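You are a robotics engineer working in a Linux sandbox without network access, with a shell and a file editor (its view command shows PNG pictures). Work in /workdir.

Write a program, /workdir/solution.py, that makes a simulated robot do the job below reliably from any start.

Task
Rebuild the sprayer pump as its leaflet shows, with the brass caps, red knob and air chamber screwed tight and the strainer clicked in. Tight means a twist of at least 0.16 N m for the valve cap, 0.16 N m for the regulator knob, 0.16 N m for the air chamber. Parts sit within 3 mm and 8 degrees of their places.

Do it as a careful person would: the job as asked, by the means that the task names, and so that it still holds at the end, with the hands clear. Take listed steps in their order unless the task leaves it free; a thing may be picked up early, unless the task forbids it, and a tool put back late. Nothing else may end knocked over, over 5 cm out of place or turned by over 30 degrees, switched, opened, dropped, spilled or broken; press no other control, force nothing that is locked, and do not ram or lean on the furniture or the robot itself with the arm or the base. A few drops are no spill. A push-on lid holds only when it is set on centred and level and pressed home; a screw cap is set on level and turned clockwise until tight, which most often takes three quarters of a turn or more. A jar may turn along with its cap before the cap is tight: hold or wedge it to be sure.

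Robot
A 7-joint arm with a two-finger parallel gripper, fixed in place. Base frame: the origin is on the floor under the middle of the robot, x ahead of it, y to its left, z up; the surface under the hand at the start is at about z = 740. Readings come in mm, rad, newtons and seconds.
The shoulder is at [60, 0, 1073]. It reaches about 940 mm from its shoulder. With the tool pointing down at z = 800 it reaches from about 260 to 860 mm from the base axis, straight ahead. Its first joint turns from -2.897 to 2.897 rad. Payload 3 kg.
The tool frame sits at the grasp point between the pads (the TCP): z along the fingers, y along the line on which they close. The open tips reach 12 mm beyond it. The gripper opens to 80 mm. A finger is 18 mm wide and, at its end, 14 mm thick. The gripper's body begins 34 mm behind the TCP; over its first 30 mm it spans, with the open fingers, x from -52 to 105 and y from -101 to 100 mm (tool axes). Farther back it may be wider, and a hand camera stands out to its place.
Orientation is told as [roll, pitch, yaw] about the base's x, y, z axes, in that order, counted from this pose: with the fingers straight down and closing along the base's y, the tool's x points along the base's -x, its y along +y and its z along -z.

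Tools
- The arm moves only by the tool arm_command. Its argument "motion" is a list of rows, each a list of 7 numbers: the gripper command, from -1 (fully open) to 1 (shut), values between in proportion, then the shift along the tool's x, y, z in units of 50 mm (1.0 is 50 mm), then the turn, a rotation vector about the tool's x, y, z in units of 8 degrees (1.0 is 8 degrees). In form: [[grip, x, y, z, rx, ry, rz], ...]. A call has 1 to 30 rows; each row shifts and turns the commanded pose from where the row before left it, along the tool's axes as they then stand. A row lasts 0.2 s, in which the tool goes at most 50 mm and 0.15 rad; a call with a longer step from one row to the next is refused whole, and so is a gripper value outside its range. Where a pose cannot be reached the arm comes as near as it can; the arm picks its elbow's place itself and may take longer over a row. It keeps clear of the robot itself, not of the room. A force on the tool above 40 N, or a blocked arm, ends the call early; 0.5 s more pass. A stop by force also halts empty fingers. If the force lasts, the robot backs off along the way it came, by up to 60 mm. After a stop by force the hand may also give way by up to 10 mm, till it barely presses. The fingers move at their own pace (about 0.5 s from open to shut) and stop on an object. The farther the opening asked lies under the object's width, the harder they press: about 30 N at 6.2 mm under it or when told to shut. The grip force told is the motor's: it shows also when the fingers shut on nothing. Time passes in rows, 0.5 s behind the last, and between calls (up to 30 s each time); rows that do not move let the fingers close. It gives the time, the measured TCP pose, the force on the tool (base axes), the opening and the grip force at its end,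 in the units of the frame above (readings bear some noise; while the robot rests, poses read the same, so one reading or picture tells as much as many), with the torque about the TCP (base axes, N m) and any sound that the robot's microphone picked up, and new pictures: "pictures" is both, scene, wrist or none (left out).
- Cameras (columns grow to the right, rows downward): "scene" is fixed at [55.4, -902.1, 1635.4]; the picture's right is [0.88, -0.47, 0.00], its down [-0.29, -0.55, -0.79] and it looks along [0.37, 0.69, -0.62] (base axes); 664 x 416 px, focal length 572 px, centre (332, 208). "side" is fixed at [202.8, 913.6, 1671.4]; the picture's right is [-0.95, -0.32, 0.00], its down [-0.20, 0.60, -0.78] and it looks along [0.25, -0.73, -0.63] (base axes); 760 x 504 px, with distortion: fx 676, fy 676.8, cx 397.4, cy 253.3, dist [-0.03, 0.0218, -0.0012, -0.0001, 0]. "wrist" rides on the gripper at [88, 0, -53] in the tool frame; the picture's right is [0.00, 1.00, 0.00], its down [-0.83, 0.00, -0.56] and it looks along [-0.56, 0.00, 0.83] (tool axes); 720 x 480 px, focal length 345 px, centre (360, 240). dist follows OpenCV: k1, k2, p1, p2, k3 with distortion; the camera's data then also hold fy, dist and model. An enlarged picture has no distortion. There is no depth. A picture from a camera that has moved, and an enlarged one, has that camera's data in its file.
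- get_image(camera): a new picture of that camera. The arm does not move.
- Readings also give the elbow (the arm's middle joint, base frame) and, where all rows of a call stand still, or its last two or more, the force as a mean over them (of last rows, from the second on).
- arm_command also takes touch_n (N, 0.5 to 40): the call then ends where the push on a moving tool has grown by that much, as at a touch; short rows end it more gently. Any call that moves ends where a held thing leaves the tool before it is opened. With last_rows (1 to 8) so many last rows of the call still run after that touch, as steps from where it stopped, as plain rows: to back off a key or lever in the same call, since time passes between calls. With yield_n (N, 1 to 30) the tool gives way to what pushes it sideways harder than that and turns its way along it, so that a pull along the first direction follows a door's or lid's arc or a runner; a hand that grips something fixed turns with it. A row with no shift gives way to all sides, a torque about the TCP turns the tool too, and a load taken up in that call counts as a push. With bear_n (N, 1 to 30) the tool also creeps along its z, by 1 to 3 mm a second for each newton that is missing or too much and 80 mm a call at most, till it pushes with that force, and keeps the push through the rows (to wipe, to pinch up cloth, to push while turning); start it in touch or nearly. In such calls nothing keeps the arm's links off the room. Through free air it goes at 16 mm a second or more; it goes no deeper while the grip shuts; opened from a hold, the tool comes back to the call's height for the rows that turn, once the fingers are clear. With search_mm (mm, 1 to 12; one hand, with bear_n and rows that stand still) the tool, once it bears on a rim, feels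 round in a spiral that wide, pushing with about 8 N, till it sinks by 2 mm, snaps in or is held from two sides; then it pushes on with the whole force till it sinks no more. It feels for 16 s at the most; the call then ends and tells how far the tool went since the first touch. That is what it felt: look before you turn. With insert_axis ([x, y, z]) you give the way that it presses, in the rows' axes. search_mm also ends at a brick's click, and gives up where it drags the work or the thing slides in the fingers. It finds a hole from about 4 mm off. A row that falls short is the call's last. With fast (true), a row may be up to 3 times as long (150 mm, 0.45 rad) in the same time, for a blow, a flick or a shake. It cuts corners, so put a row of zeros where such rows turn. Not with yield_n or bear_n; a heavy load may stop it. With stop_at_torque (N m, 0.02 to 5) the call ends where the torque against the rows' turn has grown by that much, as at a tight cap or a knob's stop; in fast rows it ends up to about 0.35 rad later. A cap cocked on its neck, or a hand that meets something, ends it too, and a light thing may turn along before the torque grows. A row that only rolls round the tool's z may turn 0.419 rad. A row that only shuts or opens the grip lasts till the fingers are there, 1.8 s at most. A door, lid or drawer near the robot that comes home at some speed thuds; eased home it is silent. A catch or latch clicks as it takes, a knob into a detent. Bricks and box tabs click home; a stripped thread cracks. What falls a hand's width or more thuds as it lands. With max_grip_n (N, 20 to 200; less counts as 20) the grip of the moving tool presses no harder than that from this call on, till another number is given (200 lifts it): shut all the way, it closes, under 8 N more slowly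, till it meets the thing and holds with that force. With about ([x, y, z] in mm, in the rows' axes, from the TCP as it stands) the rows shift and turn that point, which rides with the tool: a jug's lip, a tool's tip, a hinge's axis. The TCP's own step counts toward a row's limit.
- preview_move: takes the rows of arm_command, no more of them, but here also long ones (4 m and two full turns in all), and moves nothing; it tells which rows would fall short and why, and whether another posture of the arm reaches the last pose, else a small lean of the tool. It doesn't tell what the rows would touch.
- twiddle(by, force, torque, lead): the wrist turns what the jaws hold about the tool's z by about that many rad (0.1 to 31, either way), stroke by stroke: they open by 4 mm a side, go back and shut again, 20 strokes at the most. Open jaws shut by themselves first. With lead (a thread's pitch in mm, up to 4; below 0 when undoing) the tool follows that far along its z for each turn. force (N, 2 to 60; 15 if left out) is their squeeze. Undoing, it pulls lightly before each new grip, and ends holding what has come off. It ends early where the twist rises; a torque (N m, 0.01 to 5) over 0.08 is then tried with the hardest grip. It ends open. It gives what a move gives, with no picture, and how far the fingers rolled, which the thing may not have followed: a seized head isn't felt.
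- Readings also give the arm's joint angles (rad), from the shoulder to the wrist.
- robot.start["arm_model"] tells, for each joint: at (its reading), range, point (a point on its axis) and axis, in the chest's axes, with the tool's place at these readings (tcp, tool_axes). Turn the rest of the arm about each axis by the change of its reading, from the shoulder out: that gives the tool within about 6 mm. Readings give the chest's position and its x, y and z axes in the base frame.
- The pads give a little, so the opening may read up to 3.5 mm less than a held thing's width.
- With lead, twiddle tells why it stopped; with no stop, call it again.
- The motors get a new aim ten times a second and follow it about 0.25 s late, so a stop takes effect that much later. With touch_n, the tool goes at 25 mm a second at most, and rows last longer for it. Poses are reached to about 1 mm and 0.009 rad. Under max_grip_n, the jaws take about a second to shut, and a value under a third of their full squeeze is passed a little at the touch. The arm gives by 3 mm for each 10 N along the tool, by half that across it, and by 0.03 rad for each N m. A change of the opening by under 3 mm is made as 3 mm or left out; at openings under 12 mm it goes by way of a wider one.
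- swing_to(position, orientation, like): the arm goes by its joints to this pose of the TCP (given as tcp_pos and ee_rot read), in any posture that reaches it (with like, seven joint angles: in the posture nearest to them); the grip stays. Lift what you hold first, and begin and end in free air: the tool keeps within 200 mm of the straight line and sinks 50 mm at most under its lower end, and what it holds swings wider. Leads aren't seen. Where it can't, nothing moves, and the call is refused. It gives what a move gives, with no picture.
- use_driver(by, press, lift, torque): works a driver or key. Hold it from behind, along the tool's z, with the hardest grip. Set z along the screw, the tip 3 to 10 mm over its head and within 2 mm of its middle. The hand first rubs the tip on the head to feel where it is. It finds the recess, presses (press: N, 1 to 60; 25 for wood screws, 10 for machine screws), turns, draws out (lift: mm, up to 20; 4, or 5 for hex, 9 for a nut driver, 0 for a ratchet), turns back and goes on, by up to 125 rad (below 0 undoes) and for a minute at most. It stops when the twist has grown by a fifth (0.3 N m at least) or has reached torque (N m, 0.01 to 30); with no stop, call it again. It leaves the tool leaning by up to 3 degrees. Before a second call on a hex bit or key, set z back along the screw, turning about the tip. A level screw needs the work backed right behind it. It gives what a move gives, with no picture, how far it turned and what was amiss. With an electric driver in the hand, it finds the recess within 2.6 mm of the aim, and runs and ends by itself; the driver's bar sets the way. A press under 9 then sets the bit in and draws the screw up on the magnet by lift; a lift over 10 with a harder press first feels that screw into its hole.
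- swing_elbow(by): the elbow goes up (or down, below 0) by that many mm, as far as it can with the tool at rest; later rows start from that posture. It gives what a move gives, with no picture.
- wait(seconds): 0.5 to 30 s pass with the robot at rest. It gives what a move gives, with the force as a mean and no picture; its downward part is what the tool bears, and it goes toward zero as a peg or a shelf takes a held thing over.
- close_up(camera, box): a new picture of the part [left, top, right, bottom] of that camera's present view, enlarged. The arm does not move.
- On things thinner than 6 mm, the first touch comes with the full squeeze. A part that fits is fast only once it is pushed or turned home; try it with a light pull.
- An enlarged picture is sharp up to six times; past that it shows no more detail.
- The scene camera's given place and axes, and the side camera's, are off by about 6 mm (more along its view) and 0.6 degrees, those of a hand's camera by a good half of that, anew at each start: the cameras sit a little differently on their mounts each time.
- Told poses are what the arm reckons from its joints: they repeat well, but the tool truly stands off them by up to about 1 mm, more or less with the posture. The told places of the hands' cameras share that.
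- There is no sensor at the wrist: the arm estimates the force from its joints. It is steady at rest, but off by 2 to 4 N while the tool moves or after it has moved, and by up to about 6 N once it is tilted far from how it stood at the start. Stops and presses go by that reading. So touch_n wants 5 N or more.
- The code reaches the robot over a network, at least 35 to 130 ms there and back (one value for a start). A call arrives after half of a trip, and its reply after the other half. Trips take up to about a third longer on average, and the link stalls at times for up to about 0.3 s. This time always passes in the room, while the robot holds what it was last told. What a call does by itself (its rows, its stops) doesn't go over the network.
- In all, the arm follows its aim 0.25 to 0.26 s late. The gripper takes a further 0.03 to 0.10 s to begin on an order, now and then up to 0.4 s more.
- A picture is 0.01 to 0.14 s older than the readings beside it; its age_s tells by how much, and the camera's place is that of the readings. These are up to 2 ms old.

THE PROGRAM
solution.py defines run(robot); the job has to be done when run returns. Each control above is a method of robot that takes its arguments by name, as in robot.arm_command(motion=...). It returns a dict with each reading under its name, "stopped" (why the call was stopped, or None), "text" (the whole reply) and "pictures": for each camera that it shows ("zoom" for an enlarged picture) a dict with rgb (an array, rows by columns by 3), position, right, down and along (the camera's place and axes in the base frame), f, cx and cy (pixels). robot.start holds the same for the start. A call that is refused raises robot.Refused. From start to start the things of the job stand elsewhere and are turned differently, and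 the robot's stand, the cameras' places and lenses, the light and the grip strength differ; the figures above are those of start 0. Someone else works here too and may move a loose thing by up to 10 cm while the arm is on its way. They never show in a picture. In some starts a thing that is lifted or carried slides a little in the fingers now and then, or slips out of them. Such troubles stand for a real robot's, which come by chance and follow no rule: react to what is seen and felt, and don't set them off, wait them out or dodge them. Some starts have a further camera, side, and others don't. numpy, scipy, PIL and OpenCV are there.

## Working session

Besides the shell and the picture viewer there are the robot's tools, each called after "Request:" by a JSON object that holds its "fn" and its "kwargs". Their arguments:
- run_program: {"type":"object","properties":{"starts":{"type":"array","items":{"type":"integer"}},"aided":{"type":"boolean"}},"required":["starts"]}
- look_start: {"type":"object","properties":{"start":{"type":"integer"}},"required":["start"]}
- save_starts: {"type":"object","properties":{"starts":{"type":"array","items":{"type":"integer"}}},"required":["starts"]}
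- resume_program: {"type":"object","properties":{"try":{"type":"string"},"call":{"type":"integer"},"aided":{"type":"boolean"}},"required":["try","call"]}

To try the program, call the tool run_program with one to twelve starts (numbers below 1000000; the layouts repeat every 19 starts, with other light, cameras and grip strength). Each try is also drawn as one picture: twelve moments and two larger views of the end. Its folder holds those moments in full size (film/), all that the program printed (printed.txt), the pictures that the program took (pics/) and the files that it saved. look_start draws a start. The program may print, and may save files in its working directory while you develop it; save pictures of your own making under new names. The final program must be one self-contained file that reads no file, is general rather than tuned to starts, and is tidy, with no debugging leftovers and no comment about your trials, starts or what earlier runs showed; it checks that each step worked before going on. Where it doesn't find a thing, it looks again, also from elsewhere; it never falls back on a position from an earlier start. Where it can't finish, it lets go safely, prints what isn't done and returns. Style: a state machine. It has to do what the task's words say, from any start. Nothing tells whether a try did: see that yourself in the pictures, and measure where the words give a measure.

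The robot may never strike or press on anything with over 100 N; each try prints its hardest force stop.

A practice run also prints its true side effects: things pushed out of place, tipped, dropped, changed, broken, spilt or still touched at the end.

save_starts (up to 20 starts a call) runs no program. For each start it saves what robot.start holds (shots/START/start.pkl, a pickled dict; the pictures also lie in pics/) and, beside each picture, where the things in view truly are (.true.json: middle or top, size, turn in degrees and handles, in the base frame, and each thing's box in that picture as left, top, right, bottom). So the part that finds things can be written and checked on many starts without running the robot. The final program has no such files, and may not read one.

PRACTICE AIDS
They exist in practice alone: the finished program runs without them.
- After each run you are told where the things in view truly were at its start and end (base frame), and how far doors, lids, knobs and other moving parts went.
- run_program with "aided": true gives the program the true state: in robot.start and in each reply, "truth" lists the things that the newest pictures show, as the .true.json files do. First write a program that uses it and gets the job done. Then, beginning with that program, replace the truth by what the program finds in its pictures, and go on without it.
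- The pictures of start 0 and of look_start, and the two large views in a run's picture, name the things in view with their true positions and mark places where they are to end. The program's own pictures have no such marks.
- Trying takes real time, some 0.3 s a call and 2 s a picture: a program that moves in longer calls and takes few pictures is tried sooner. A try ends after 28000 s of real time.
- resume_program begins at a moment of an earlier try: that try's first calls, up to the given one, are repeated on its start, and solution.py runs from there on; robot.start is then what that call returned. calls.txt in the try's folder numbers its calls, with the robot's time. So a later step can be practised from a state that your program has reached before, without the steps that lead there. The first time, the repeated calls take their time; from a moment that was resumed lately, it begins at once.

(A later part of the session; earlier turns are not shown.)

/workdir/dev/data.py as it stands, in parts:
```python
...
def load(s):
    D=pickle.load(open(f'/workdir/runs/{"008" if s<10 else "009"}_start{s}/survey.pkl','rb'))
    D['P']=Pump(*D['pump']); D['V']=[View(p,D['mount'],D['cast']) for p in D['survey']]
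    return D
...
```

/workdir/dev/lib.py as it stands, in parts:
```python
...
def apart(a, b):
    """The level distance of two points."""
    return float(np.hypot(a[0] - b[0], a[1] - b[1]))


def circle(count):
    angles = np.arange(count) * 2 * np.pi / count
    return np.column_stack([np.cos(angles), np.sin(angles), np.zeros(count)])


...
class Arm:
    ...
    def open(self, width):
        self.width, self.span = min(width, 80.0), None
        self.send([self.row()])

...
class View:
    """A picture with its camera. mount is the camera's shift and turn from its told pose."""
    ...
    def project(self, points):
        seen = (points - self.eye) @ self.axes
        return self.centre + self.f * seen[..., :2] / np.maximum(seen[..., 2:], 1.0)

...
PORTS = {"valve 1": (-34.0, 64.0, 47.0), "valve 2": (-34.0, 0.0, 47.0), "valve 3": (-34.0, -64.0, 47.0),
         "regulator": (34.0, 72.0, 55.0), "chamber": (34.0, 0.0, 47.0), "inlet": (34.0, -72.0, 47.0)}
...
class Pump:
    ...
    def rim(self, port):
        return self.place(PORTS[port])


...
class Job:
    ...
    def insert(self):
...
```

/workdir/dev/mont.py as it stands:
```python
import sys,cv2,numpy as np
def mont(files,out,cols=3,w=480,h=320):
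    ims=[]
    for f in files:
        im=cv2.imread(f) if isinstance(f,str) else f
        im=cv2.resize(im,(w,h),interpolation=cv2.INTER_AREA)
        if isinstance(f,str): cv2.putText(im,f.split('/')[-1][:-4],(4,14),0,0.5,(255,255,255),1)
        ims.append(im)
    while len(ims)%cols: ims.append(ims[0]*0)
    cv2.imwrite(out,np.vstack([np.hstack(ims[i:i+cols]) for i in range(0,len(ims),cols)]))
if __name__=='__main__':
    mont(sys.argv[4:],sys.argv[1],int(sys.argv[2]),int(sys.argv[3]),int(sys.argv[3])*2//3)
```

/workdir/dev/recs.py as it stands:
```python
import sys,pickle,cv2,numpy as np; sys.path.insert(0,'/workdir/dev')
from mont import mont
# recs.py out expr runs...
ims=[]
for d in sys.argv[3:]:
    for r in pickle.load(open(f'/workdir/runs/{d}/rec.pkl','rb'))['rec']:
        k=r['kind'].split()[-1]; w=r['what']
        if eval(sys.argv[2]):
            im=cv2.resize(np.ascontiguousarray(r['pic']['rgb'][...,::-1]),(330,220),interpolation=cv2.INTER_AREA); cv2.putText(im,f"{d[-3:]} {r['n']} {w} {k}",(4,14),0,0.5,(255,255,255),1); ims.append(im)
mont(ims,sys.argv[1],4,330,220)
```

Request:
{"fn": "run_program", "kwargs": {"starts": [0,1,2,6], "aided": true}}

```text
start 0: the program ran to its end; ended at 96 s after 63 calls; force stops 0; side effects: none; picture: runs/018_start0/film.png
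truly, at the start (base frame, mm): valve seat middle [767.0, -125.0, 744.0], turned 46.0 degrees; valve ball middle [550.0, 207.0, 748.0], turned 165.0 degrees; valve seat middle [826.0, 132.0, 744.0], turned 154.0 degrees; valve ball middle [587.0, 209.0, 748.0], turned -107.0 degrees; valve seat middle [747.0, -66.0, 744.0], turned 153.0 degrees; valve ball middle [572.0, 274.0, 748.0], turned -109.0 degrees; valve seat middle [775.0, 20.0, 744.0], turned -170.0 degrees; valve ball middle [541.0, 237.0, 748.0], turned -92.0 degrees; valve cage middle [421.0, 131.0, 751.0], turned 94.0 degrees; valve cage middle [700.0, 39.0, 751.0], turned 45.0 degrees; valve cage middle [410.0, -8.0, 751.0], turned -4.0 degrees; regulator plunger middle [779.0, 258.0, 754.0], turned -142.0 degrees; regulator spring middle [777.0, 125.0, 751.0], turned 44.0 degrees; sealing ring middle [680.0, -285.0, 757.0], turned -90.0 degrees; valve cap middle [491.0, -37.0, 751.0], turned -106.0 degrees; valve cap middle [774.0, -218.0, 751.0], turned -17.0 degrees
truly, at the end (base frame, mm): valve seat middle [767.0, -125.0, 744.0], turned 46.0 degrees; valve ball middle [550.0, 207.0, 748.0], turned 165.0 degrees; valve seat middle [826.0, 132.0, 744.0], turned 154.0 degrees; valve ball middle [587.0, 209.0, 748.0], turned -107.0 degrees; valve seat middle [747.0, -66.0, 744.0], turned 153.0 degrees; valve ball middle [572.0, 274.0, 748.0], turned -109.0 degrees; valve seat middle [775.0, 20.0, 744.0], turned -170.0 degrees; valve ball middle [541.0, 237.0, 748.0], turned -92.0 degrees; valve cage middle [421.0, 131.0, 751.0], turned 94.0 degrees; valve cage middle [700.0, 39.0, 751.0], turned 45.0 degrees; valve cage middle [410.0, -8.0, 751.0], turned -4.0 degrees; regulator plunger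 middle [779.0, 258.0, 754.0], turned -142.0 degrees; regulator spring middle [777.0, 125.0, 751.0], turned 44.0 degrees; sealing ring middle [699.0, -110.0, 777.0], turned -96.0 degrees; valve cap middle [491.0, -37.0, 751.0], turned -106.0 degrees; valve cap middle [774.0, -218.0, 751.0], turned -17.0 degrees

start 1: the program ran to its end; ended at 97 s after 59 calls; force stops 0; side effects: none; picture: runs/018_start1/film.png
truly, at the start (base frame, mm): valve seat middle [771.0, -71.0, 744.0], turned -114.0 degrees; valve ball middle [563.0, -47.0, 748.0], turned -172.0 degrees; valve seat middle [419.0, 44.0, 744.0], turned 174.0 degrees; valve ball middle [589.0, 7.0, 748.0], turned -68.0 degrees; valve seat middle [530.0, 81.0, 744.0], turned -44.0 degrees; valve ball middle [751.0, 95.0, 748.0], turned -59.0 degrees; valve seat middle [542.0, 6.0, 744.0], turned -37.0 degrees; valve ball middle [790.0, 38.0, 748.0], turned -165.0 degrees; valve cage middle [855.0, 155.0, 751.0], turned -94.0 degrees; valve cage middle [474.0, 114.0, 751.0], turned 44.0 degrees; valve cage middle [680.0, 287.0, 751.0], turned 35.0 degrees; regulator plunger middle [572.0, 182.0, 754.0], turned -167.0 degrees; regulator spring middle [505.0, 237.0, 751.0], turned 53.0 degrees; sealing ring middle [680.0, -285.0, 757.0], turned -90.0 degrees; valve cap middle [509.0, -466.0, 751.0], turned 65.0 degrees; valve cap middle [543.0, -124.0, 751.0], turned -45.0 degrees
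truly, at the end (base frame, mm): valve seat middle [771.0, -71.0, 744.0], turned -114.0 degrees; valve ball middle [563.0, -47.0, 748.0], turned -172.0 degrees; valve seat middle [419.0, 44.0, 744.0], turned 174.0 degrees; valve ball middle [589.0, 7.0, 748.0], turned -68.0 degrees; valve seat middle [530.0, 81.0, 744.0], turned -44.0 degrees; valve ball middle [751.0, 95.0, 748.0], turned -59.0 degrees; valve seat middle [542.0, 6.0, 744.0], turned -37.0 degrees; valve ball middle [790.0, 38.0, 748.0], turned -165.0 degrees; valve cage middle [855.0, 155.0, 751.0], turned -94.0 degrees; valve cage middle [474.0, 114.0, 751.0], turned 44.0 degrees; valve cage middle [680.0, 287.0, 751.0], turned 35.0 degrees; regulator plunger middle [572.0, 182.0, 754.0], turned -167.0 degrees; regulator spring middle [505.0, 237.0, 751.0], turned 53.0 degrees; sealing ring middle [698.0, -110.0, 777.0], turned -87.0 degrees; valve cap middle [509.0, -466.0, 751.0], turned 65.0 degrees; valve cap middle [543.0, -124.0, 751.0], turned -45.0 degrees

start 2: the program ran to its end; ended at 240 s after 142 calls; force stops 0; side effects: none; picture: runs/018_start2/film.png
truly, at the start (base frame, mm): valve seat middle [721.0, 135.0, 744.0], turned 44.0 degrees; valve ball middle [674.0, 290.0, 748.0], turned -156.0 degrees; valve seat middle [446.0, 274.0, 744.0], turned 29.0 degrees; valve ball middle [596.0, 79.0, 748.0], turned -104.0 degrees; valve seat middle [784.0, -187.0, 744.0], turned 1.0 degrees; valve ball middle [789.0, 137.0, 748.0], turned -64.0 degrees; valve seat middle [781.0, 14.0, 744.0], turned -69.0 degrees; valve ball middle [510.0, -112.0, 748.0], turned -174.0 degrees; valve cage middle [794.0, 84.0, 751.0], turned -11.0 degrees; valve cage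 middle [523.0, 37.0, 751.0], turned -146.0 degrees; valve cage middle [750.0, 218.0, 751.0], turned -66.0 degrees; regulator plunger middle [469.0, -38.0, 754.0], turned -124.0 degrees; regulator spring middle [729.0, 342.0, 751.0], turned -114.0 degrees; sealing ring middle [680.0, -235.0, 757.0], turned -90.0 degrees; valve cap middle [539.0, -29.0, 751.0], turned -73.0 degrees; valve cap middle [578.0, -242.0, 751.0], turned 147.0 degrees
truly, at the end (base frame, mm): valve seat middle [721.0, 135.0, 744.0], turned 44.0 degrees; valve ball middle [674.0, 290.0, 748.0], turned -156.0 degrees; valve seat middle [446.0, 274.0, 744.0], turned 29.0 degrees; valve ball middle [596.0, 79.0, 748.0], turned -104.0 degrees; valve seat middle [784.0, -187.0, 744.0], turned 1.0 degrees; valve ball middle [789.0, 137.0, 748.0], turned -64.0 degrees; valve seat middle [781.0, 14.0, 744.0], turned -69.0 degrees; valve ball middle [510.0, -112.0, 748.0], turned -174.0 degrees; valve cage middle [794.0, 84.0, 751.0], turned -11.0 degrees; valve cage middle [523.0, 37.0, 751.0], turned -146.0 degrees; valve cage middle [750.0, 218.0, 751.0], turned -66.0 degrees; regulator plunger middle [469.0, -38.0, 754.0], turned -124.0 degrees; regulator spring middle [729.0, 342.0, 751.0], turned -114.0 degrees; sealing ring middle [697.0, -235.0, 751.0], turned -50.0 degrees; valve cap middle [539.0, -29.0, 751.0], turned -73.0 degrees; valve cap middle [578.0, -242.0, 751.0], turned 147.0 degrees
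pick: stopped in row 5: the held thing left the tool; the commanded pose is now the measured one
the sealing ring is not where it was

start 6: the program ran to its end; ended at 134 s after 86 calls; force stops 0; side effects: none; picture: runs/018_start6/film.png
truly, at the start (base frame, mm): valve seat middle [466.0, -16.0, 744.0], turned 67.0 degrees; valve ball middle [607.0, 329.0, 748.0], turned -178.0 degrees; valve seat middle [773.0, 280.0, 744.0], turned -51.0 degrees; valve ball middle [527.0, 303.0, 748.0], turned -34.0 degrees; valve seat middle [708.0, 152.0, 744.0], turned -54.0 degrees; valve ball middle [820.0, 38.0, 748.0], turned 91.0 degrees; valve seat middle [497.0, 208.0, 744.0], turned 74.0 degrees; valve ball middle [800.0, -12.0, 748.0], turned 14.0 degrees; valve cage middle [526.0, -27.0, 751.0], turned -85.0 degrees; valve cage middle [787.0, 194.0, 751.0], turned 72.0 degrees; valve cage middle [630.0, 383.0, 751.0], turned 147.0 degrees; regulator plunger middle [746.0, -88.0, 754.0], turned 171.0 degrees; regulator spring middle [772.0, 89.0, 751.0], turned 73.0 degrees; sealing ring middle [680.0, -185.0, 757.0], turned -90.0 degrees; valve cap middle [740.0, -249.0, 751.0], turned -161.0 degrees; valve cap middle [691.0, -342.0, 751.0], turned 166.0 degrees
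truly, at the end (base frame, mm): valve seat middle [466.0, -16.0, 744.0], turned 67.0 degrees; valve ball middle [607.0, 329.0, 748.0], turned -178.0 degrees; valve seat middle [773.0, 280.0, 744.0], turned -51.0 degrees; valve ball middle [527.0, 303.0, 748.0], turned -34.0 degrees; valve seat middle [708.0, 152.0, 744.0], turned -54.0 degrees; valve ball middle [820.0, 38.0, 748.0], turned 91.0 degrees; valve seat middle [497.0, 208.0, 744.0], turned 74.0 degrees; valve ball middle [800.0, -12.0, 748.0], turned 14.0 degrees; valve cage middle [526.0, -27.0, 751.0], turned -85.0 degrees; valve cage middle [787.0, 194.0, 751.0], turned 72.0 degrees; valve cage middle [630.0, 383.0, 751.0], turned 147.0 degrees; regulator plunger middle [746.0, -88.0, 754.0], turned 171.0 degrees; regulator spring middle [772.0, 89.0, 751.0], turned 73.0 degrees; sealing ring middle [698.0, -10.0, 777.0], turned -131.0 degrees; valve cap middle [740.0, -249.0, 751.0], turned -161.0 degrees; valve cap middle [691.0, -342.0, 751.0], turned 166.0 degrees
```

```bash
cd /workdir; for s in 0 1 2 6; do grep -v "not done" runs/018_start$s/log.txt | cut -c1-150; done; python3 dev/recs.py /tmp/a.png "w in ('up','on','check')" 018_start0 018_start1 018_start2 018_start6
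```

```text
t 1.2 z 768.5 o 5.8 29.5 [1.5,0.2,-0.6]
up o 5.8 29.7 held [-0.1,-16.0,11.4] fit [0.4,-0.6,-0.2] 1.00 ([1.1,0.6,-0.6],[40.0,40.0,4.0],0)
over o 5.8 29.9 held [-0.1,-16.0,11.4] fit [0.1,-0.9,-0.2] 1.00 ([0.7,0.6,0.1],[40.0,40.0,4.0],0)
land 0.6905652544520535 [0.8,0.1,2.3]
on o 5.8 30.1 held [-0.1,-16.0,11.4] fit [0.1,-0.7,-0.1] 1.00 ([0.2,0.3,-0.8],[40.0,40.0,4.0],0)
93s #61 ring check [1. 1.] truth([1.0,0.9,-1.0],0)
END 0
t 1.2 z 767.7 o 6.0 24.1 [0.8,-1.0,-0.3]
up o 6.0 24.1 held [0.3,-16.3,11.2] fit [-0.9,0.3,-0.5] 1.00 ([-1.1,-0.3,-0.6],[40.0,40.0,4.0],0)
over o 6.0 23.7 held [0.3,-16.3,11.2] fit [-0.9,0.0,-0.7] 1.00 ([-0.3,-0.1,-0.6],[40.0,40.0,4.0],0)
land 0.6231880520672348 [0.2,-0.1,0.3]
on o 6.0 24.1 held [0.3,-16.3,11.2] fit [-0.7,-0.2,-0.8] 1.00 ([-0.4,-0.4,-1.1],[40.0,40.0,4.0],0)
94s #57 ring check [1. 1.] truth([-0.5,-0.4,-0.5],0)
END 0
t 1.8 z 769.2 o 6.1 29.4 [0.8,-2.7,0.8]
  #40 arm_command stopped in row 5: the held thing left the tool; the commanded pose is now the measured one {}
!! 40 pick: stopped in row 5: the held thing left the tool; the commanded pose is now the measured one
!! 78 the sealing ring is not where it was
t 1.8 z 769.6 o 0.0 23.4 [2.1,-2.7,0.2]
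up o 0.0 23.3 held [0.5,-16.5,11.8] fit [-1.1,-0.1,-1.1] 0.04 ([0.3,0.4,26.1],[40.0,40.0,4.0],25)
over o 0.0 23.5 held [0.5,-16.5,11.8] fit [0.0,0.0,0.0] 0.00 ([1.3,-174.5,52.2],[40.0,40.0,4.0],25)
land 0.8307691760385296 [1.9,-3.2,1.6]
on o 0.0 23.2 held [0.5,-16.5,11.8] fit [0.0,0.0,0.0] 0.00 ([1.3,-174.5,37.8],[40.0,40.0,4.0],25)
235s #137 ring check [0.03 1.  ] truthNone
238s #140 ring check [0.03 1.  ] truthNone
END 0
t 0.6 z 767.5 o 6.0 27.1 [-0.9,-0.5,4.5]
up o 6.0 27.3 held [-0.5,-16.4,10.8] fit [0.1,0.7,0.3] 1.00 ([-0.1,1.9,-0.4],[40.0,40.0,4.0],0)
over o 6.0 27.2 held [-0.5,-16.4,10.8] fit [0.4,0.5,0.3] 1.00 ([0.9,1.4,-0.7],[40.0,40.0,4.0],0)
land 0.8935567274336336 [-0.0,0.2,3.5]
on o 6.0 27.2 held [-0.5,-16.4,10.8] fit [0.2,0.5,0.2] 1.00 ([0.9,1.9,-0.2],[40.0,40.0,4.0],0)
131s #84 ring check [0.69 1.  ] truth([-0.2,1.2,-0.7],0)
END 0
```

View /tmp/a.png

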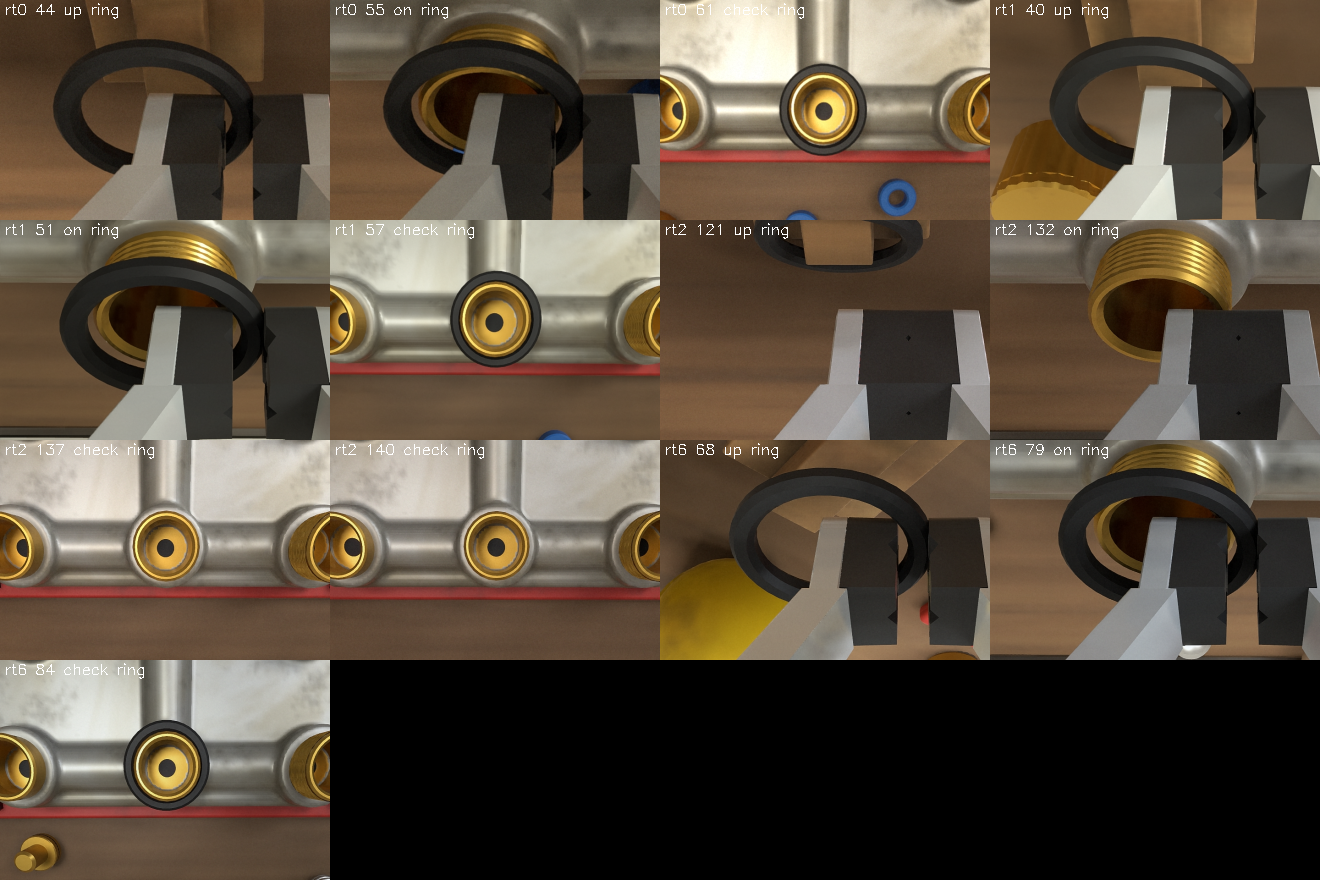

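```bash
cd /workdir; cat > /tmp/r1.py <<'E'
import sys,pickle; sys.path.insert(0,'/workdir/dev')
from lib import *
ims=[]
for d,ns in (('017_start11',(44,79)),('017_start13',None),('017_start9',None),('017_start12',None)):
    R=pickle.load(open(f'/workdir/runs/{d}/rec.pkl','rb')); pump=Pump(*R['pump']); seen=set()
    for r in R['rec']:
        k=r['kind'].split()[-1]
        if r['what']=='over' and ((ns and r['n'] in ns) or (not ns and k in ('cage','plunger','seat') and k not in seen)):
            seen.add(k); v=View(r['pic'],r['mount'],r['cast']); im=np.ascontiguousarray(r['pic']['rgb'][...,::-1]).copy()
            port=min(PORTS,key=lambda p:apart(pump.rim(p),r['centre']))
            for rad,c in ((12,(0,255,0)),(14,(255,0,0))):
                for q in v.project(pump.rim(port)+rad*circle(40)): cv2.circle(im,tuple(int(round(x)) for x in q),2,c,-1)
            ims.append(cv2.resize(im,(480,320),interpolation=cv2.INTER_AREA))
from mont import mont
mont(ims[:9],'/tmp/a.png',3,480,320)
E
python3 /tmp/r1.py
```

```text
(no output)
```

View /tmp/a.png

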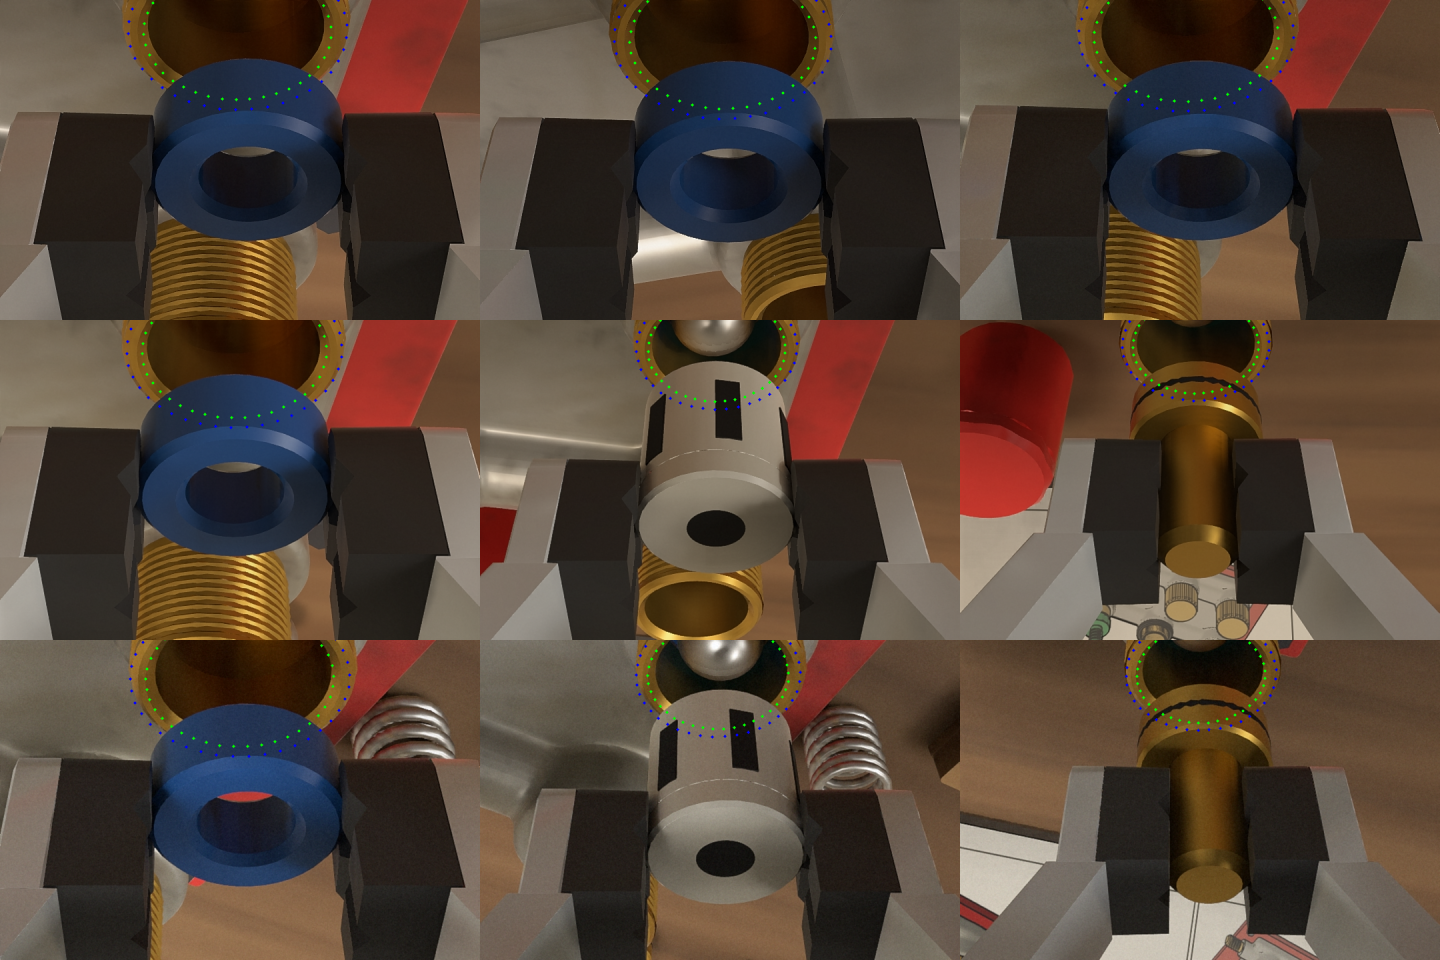

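```bash
cd /workdir && wc -l src/*.py dev/*.py && cat build.sh
```

```text
    95 src/10_core.py
   210 src/20_arm.py
    79 src/30_view.py
   128 src/35_parts.py
   122 src/40_pump.py
   312 src/45_station.py
   104 src/50_bench.py
   260 src/60_plan.py
   481 src/70_job.py
    56 dev/base.py
    25 dev/base2.py
    29 dev/c1.py
    16 dev/data.py
    11 dev/e1.py
    21 dev/e2.py
    18 dev/e3.py
    21 dev/e4.py
    19 dev/e5.py
    18 dev/e6.py
     2 dev/ed.py
    21 dev/geo1.py
    48 dev/geo2.py
    60 dev/geo3.py
    48 dev/geo4.py
  1791 dev/lib.py
    55 dev/log.py
    12 dev/mont.py
     4 dev/pic.py
    10 dev/recs.py
     9 dev/t1.py
    18 dev/t10.py
    12 dev/t11.py
    13 dev/t2.py
    59 dev/t3.py
    30 dev/t4.py
    25 dev/t5.py
    10 dev/t6.py
    27 dev/t7.py
    17 dev/t8.py
    16 dev/t9.py
  4312 total
#!/bin/bash
cd /workdir; cat src/*.py > dev/lib.py; cat dev/lib.py "$@" > solution.py
```

```bash
cd /workdir && cat src/10_core.py src/20_arm.py
```

```text
"""Rebuilds the sprayer pump from its loose parts, in the order of its leaflet.

Lengths are in mm, angles in rad. The tool is always held with its closing axis level, so that
its orientation is a yaw about the vertical and a pitch about that axis (above 0: camera side up).
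"""
from dataclasses import dataclass, field, replace
from enum import Enum, auto
from functools import cached_property, lru_cache
from itertools import product

import cv2
import numpy as np
from scipy.ndimage import gaussian_filter1d, map_coordinates
from scipy.optimize import least_squares
from scipy.spatial.transform import Rotation

# ------------------------------------------------------------------------------------ geometry

UP = np.array([0.0, 0.0, 1.0])
TABLE_Z = 740.0
SHOULDER_X = 60.0
YAW_MIDDLE = 0.78                       # the middle of the last joint's range, counted from the arm's bearing
CAMERA_AT = np.array([88.0, 0.0, -53.0])
CAMERA_AXES = np.array([[0.0, -0.827, -0.562], [1.0, 0.0, 0.0], [0.0, -0.562, 0.827]])
TIP = 12.0                              # how far the fingertips reach beyond the TCP


def unit(v):
    return v / np.linalg.norm(v, axis=-1, keepdims=True)


def wrap(angle):
    return (angle + np.pi) % (2 * np.pi) - np.pi


def level(angle):
    """The level unit vector of a bearing."""
    return np.array([np.cos(angle), np.sin(angle), 0.0])


def turn_z(angle):
    c, s = np.cos(angle), np.sin(angle)
    return np.array([[c, -s, 0.0], [s, c, 0.0], [0.0, 0.0, 1.0]])


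def tool_axes(yaw, pitch=0.0):
    c, s = np.cos(pitch), np.sin(pitch)
    return turn_z(yaw) @ np.array([[-c, 0.0, -s], [0.0, 1.0, 0.0], [s, 0.0, -c]])


def bearing(point):
    return np.arctan2(point[1], point[0] - SHOULDER_X)


def at_height(point, z):
    return np.array([point[0], point[1], z], float)


def apart(a, b):
    """The level distance of two points."""
    return float(np.hypot(a[0] - b[0], a[1] - b[1]))


def circle(count):
    angles = np.arange(count) * 2 * np.pi / count
    return np.column_stack([np.cos(angles), np.sin(angles), np.zeros(count)])


def corners(low, high):
    return np.array([(x, y, z) for x in (low[0], high[0]) for y in (low[1], high[1]) for z in (low[2], high[2])], float)


def lattice(low, high, spacing):
    """Points all over the surface of a box."""
    ticks = [np.linspace(a, b, int(np.ceil((b - a) / spacing)) + 1) for a, b in zip(low, high)]
    points = np.stack(np.meshgrid(*ticks), axis=-1).reshape(-1, 3)
    return points[np.any((points == low) | (points == high), axis=1)]


def make_pose(pos, yaw, pitch=0.0):
    return np.array([*pos, yaw, pitch], float)


def raised(pose, by):
    return pose + (0.0, 0.0, by, 0.0, 0.0)


def camera_pose(eye, yaw, pitch):
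    """The pose that puts the hand camera at eye."""
    return make_pose(eye - tool_axes(yaw, pitch) @ CAMERA_AT, yaw, pitch)


class Trouble(Exception):
    """A step did not go as planned."""


# ------------------------------------------------------------------------------------- the arm

class Kinematics:
    """Works out postures from the arm's model, with the elbow up."""

    def __init__(self, start):
        model, chest = start["arm_model"], np.array(start["chest position"], float)
        axes = np.array(start["chest axes"], float)
        self.at, self.limits = np.array(model["at"]), np.array(model["range"]) + (0.06, -0.06)
        self.limits[2:5] = (-1.0, 1.0), (0.62, self.limits[3, 1]), (-1.4, 1.4)  # elbow up and bent, wrist not flipped
        self.points, self.axes = chest + np.array(model["point"]) @ axes, np.array(model["axis"]) @ axes
        self.tcp, self.tool = chest + np.array(model["tcp"]) @ axes, (np.array(model["tool_axes"]) @ axes).T

    def forward(self, joints):
        """The joints' points and axes, the TCP and the tool's axes."""
        turns = Rotation.from_rotvec(self.axes * (joints - self.at)[:, None]).as_matrix()
        turn, shift, points, axes = np.eye(3), np.zeros(3), [], []
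        for point, axis, own in zip(self.points, self.axes, turns):
            points.append(turn @ point + shift)
            axes.append(turn @ axis)
            turn = turn @ own
            shift = points[-1] - turn @ point
        return np.array(points), np.array(axes), turn @ self.tcp + shift, turn @ self.tool

    def too_far(self, pose):
        """A quick test for poses that the stretched arm cannot reach."""
        along = tool_axes(*pose[3:])[:, 2]
        span = pose[:3] - 207.0 * along - self.points[0]
        return np.hypot(span @ along, np.linalg.norm(np.cross(span, along)) - 88.0) > 716.5

    def solve(self, pose, joints=None):
        """The joint angles for a pose, starting from given ones; None if it is out of reach."""
        if joints is None:
            level_tool = make_pose(pose[:3] - 0.25 * apart(pose, self.points[0]) * level(bearing(pose)) + UP * 60.0, pose[3])
            joints = np.array([bearing(pose), 0.3, 0.0, 2.0, 0.0, 0.85, bearing(pose) - pose[3]])
            for share in (0.0, 0.5):
                joints = self.approach(level_tool + share * (pose - level_tool), joints, 5)[0]
        joints, reached = self.approach(pose, joints, 30)
        return joints if reached else None

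    def approach(self, pose, joints, rounds):
        goal = tool_axes(*pose[3:])
        for _ in range(rounds):
            points, axes, tcp, tool = self.forward(joints)
            miss = np.r_[(pose[:3] - tcp) / 300.0, Rotation.from_matrix(goal @ tool.T).as_rotvec()]
            if np.linalg.norm(miss) < 0.002:
                return joints, True
            ease = np.where(np.min(abs(joints[:, None] - self.limits), axis=1) < 1e-6, 0.2, 1.0) * (1, 1, 0.3, 1, 1, 1, 1)
            slopes = np.hstack([np.cross(axes, tcp - points) / 300.0, axes]).T * ease
            step = slopes.T @ np.linalg.solve(slopes @ slopes.T + 1e-4 * np.eye(6), miss) * ease
            joints = np.clip(joints + step / max(1.0, abs(step).max() / 0.35), *self.limits.T)
        return joints, False

    def links(self, joints):
        """Points on the underside of the forearm and the wrist."""
        points, axes, _, _ = self.forward(joints)
        elbow, wrist, head = points[3], points[5], points[6] - axes[6] * ((points[6] - points[5]) @ axes[6])
        middles = [(wrist + (elbow - wrist) * share, 62.0) for share in (0.0, 0.15, 0.3, 0.5)]
        middles += [(head + axes[6] * along, 52.0) for along in (-15.0, 30.0, 70.0)]
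        bowl = np.vstack([circle(12) * np.cos(angle) - UP * np.sin(angle) for angle in (0.0, 0.5, 1.0, 1.4)])
        return np.vstack([middle + radius * bowl for middle, radius in middles])


class Arm:
    """Absolute moves on top of the robot's relative rows.

    aim is the commanded pose, width the commanded opening and span the width of a firmly held part.
    """

    def __init__(self, robot):
        self.robot, self.heard = robot, ""
        self.read(robot.start)
        self.take_stock()
        self.width, self.span = self.opening, None

    def read(self, reply):
        self.reply = reply
        self.pos = np.array(reply["tcp_pos"], float)
        self.axes = Rotation.from_euler("xyz", reply["ee_rot"]).as_matrix() @ tool_axes(0.0)
        self.joints = np.array(reply["joint angles"], float)
        self.opening = reply["opening"]
        self.force = np.array(reply.get("mean force", reply["wrist_force"]), float)
        self.heard += str(reply.get("heard", ""))
        return reply

    def take_stock(self):
        """Takes the measured pose for the commanded one, after a call that ended who knows where."""
        near = bearing(self.pos) - self.joints[6]
        yaw = near + wrap(np.arctan2(-self.axes[0, 1], self.axes[1, 1]) - near)
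        self.aim = make_pose(self.pos, yaw, np.arctan2(self.axes[2, 0], -self.axes[2, 2]))

    def anchor(self, joints=None):
        """Sets the robot's commanded pose to the one counted here, in a given posture. Only in free air."""
        joints = self.joints if joints is None else joints
        self.read(self.robot.swing_to(position=self.aim[:3].tolist(), like=joints.tolist(),
                                      orientation=[0.0, float(self.aim[4]), float(wrap(self.aim[3]))]))

    def row(self, shift=(0.0, 0.0, 0.0), turn=(0.0, 0.0, 0.0)):
        grip = np.clip(1.0 - self.width / 40.0, -1.0, 1.0)
        return [float(v) for v in (grip, *np.divide(shift, 50.0), *np.divide(turn, np.radians(8.0)))]

    def rows_through(self, poses, step):
        rows, last = [], self.aim
        for pose in poses:
            change = pose - last
            count = int(np.ceil(max(np.linalg.norm(change[:3]) / step, np.hypot(*change[3:]) / 0.14, 1e-6)))
            for i in range(count):
                a, b = last + change * i / count, last + change * (i + 1) / count
                axes = tool_axes(*a[3:])
                turn = Rotation.from_matrix(axes.T @ tool_axes(*b[3:])).as_rotvec()
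                rows.append(self.row(axes.T @ (b - a)[:3], turn))
            last = pose
        return rows

    def send(self, rows, **options):
        """Runs rows; gives the reason why they were cut short, if they were."""
        for i in range(0, len(rows), 30):
            stopped = self.read(self.robot.arm_command(motion=rows[i:i + 30], **options))["stopped"]
            if self.span is not None and not self.holding():
                raise Trouble("the part has slipped out of the fingers")
            if "out of reach" in self.reply["text"]:
                raise Trouble("the arm fell short of its goal")
            if stopped:
                return stopped
        return None

    def follow(self, *poses, step=45.0, rest=0):
        """Goes through free air by way of poses, then rests for some rows."""
        stopped = self.send(self.rows_through(poses, step) + [self.row()] * rest)
        self.aim = poses[-1].copy()
        if stopped:
            raise Trouble(stopped)

    def rise(self, by, step=10.0, rest=0):
        self.follow(raised(self.aim, by), step=step, rest=rest)

    def lower(self, z, touch, step):
        """Goes straight down till the TCP is at a height; tells whether a touch of so many newtons came first."""
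        goal = raised(self.aim, z - self.pos[2])
        touched = self.send(self.rows_through([goal], step), touch_n=touch) is not None
        self.aim = raised(goal, self.pos[2] - goal[2]) if touched else goal
        return touched

    def land(self, z, touch=9.0):
        """Goes slowly down to a height, or onto what lies in the way; gives the height reached."""
        self.rise(-1.5 if self.lower(z, touch, 1.5) else 0.0, rest=1)
        return self.pos[2]

    def ease_off(self):
        """Stops pressing down."""
        if self.aim[2] < self.pos[2] - 0.5:
            self.rise(self.pos[2] - self.aim[2], step=3.0)

    def settle(self, pos, within=0.3):
        """Nudges the tool, against the joints' friction, till it stands at pos."""
        for _ in range(4):
            miss = pos - self.pos
            if np.linalg.norm(miss * (1.0, 1.0, 0.5)) < within:
                break
            self.follow(self.aim + (*miss * 0.8, 0.0, 0.0), rest=1)

    def feel_for_hole(self, push, radius):
        """Bears down and feels round for the way in."""
        self.send([self.row()] * 3, bear_n=push, search_mm=radius)
        self.take_stock()

    def twiddle(self, **how):
        """Turns what stands between the fingers; gives the reason why it stopped, if it did."""
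        stopped = self.read(self.robot.twiddle(**how))["stopped"]
        self.take_stock()
        self.width = self.opening
        return stopped

    def feel_twist(self, least):
        """Grips hard and turns clockwise by small steps; tells whether the thing bears that twist."""
        self.width = 0.0
        self.send([self.row()] * 3)
        idle, twist = self.reply["ft_torque"][2], 0.0
        for _ in range(6):
            self.send([self.row(turn=(0.0, 0.0, 0.01)), self.row(), self.row()])
            twist = self.reply["ft_torque"][2] - idle
            if twist >= least:
                break
        self.take_stock()
        self.twist = twist
        return twist >= least

    def open(self, width):
        self.width, self.span = min(width, 80.0), None
        self.send([self.row()])

    def close(self, span):
        """Shuts the fingers firmly on a thing of that width; tells whether they hold such a thing."""
        self.width = span - 7.0
        self.send([self.row()] * 2)
        self.span = span if span - 4.0 < self.opening < span + 2.0 else None
        return self.span is not None

    def nip(self, width):
        """Shuts the fingers to just that opening, round a soft thing. They scatter, so it may take some goes."""
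        for _ in range(8):
            self.open(width)
            if abs(self.opening - width) < 0.7:
                break
            self.open(width + 6.0)
        self.width = self.opening

    def holding(self):
        return self.span is not None and self.opening > self.span - 4.0
```

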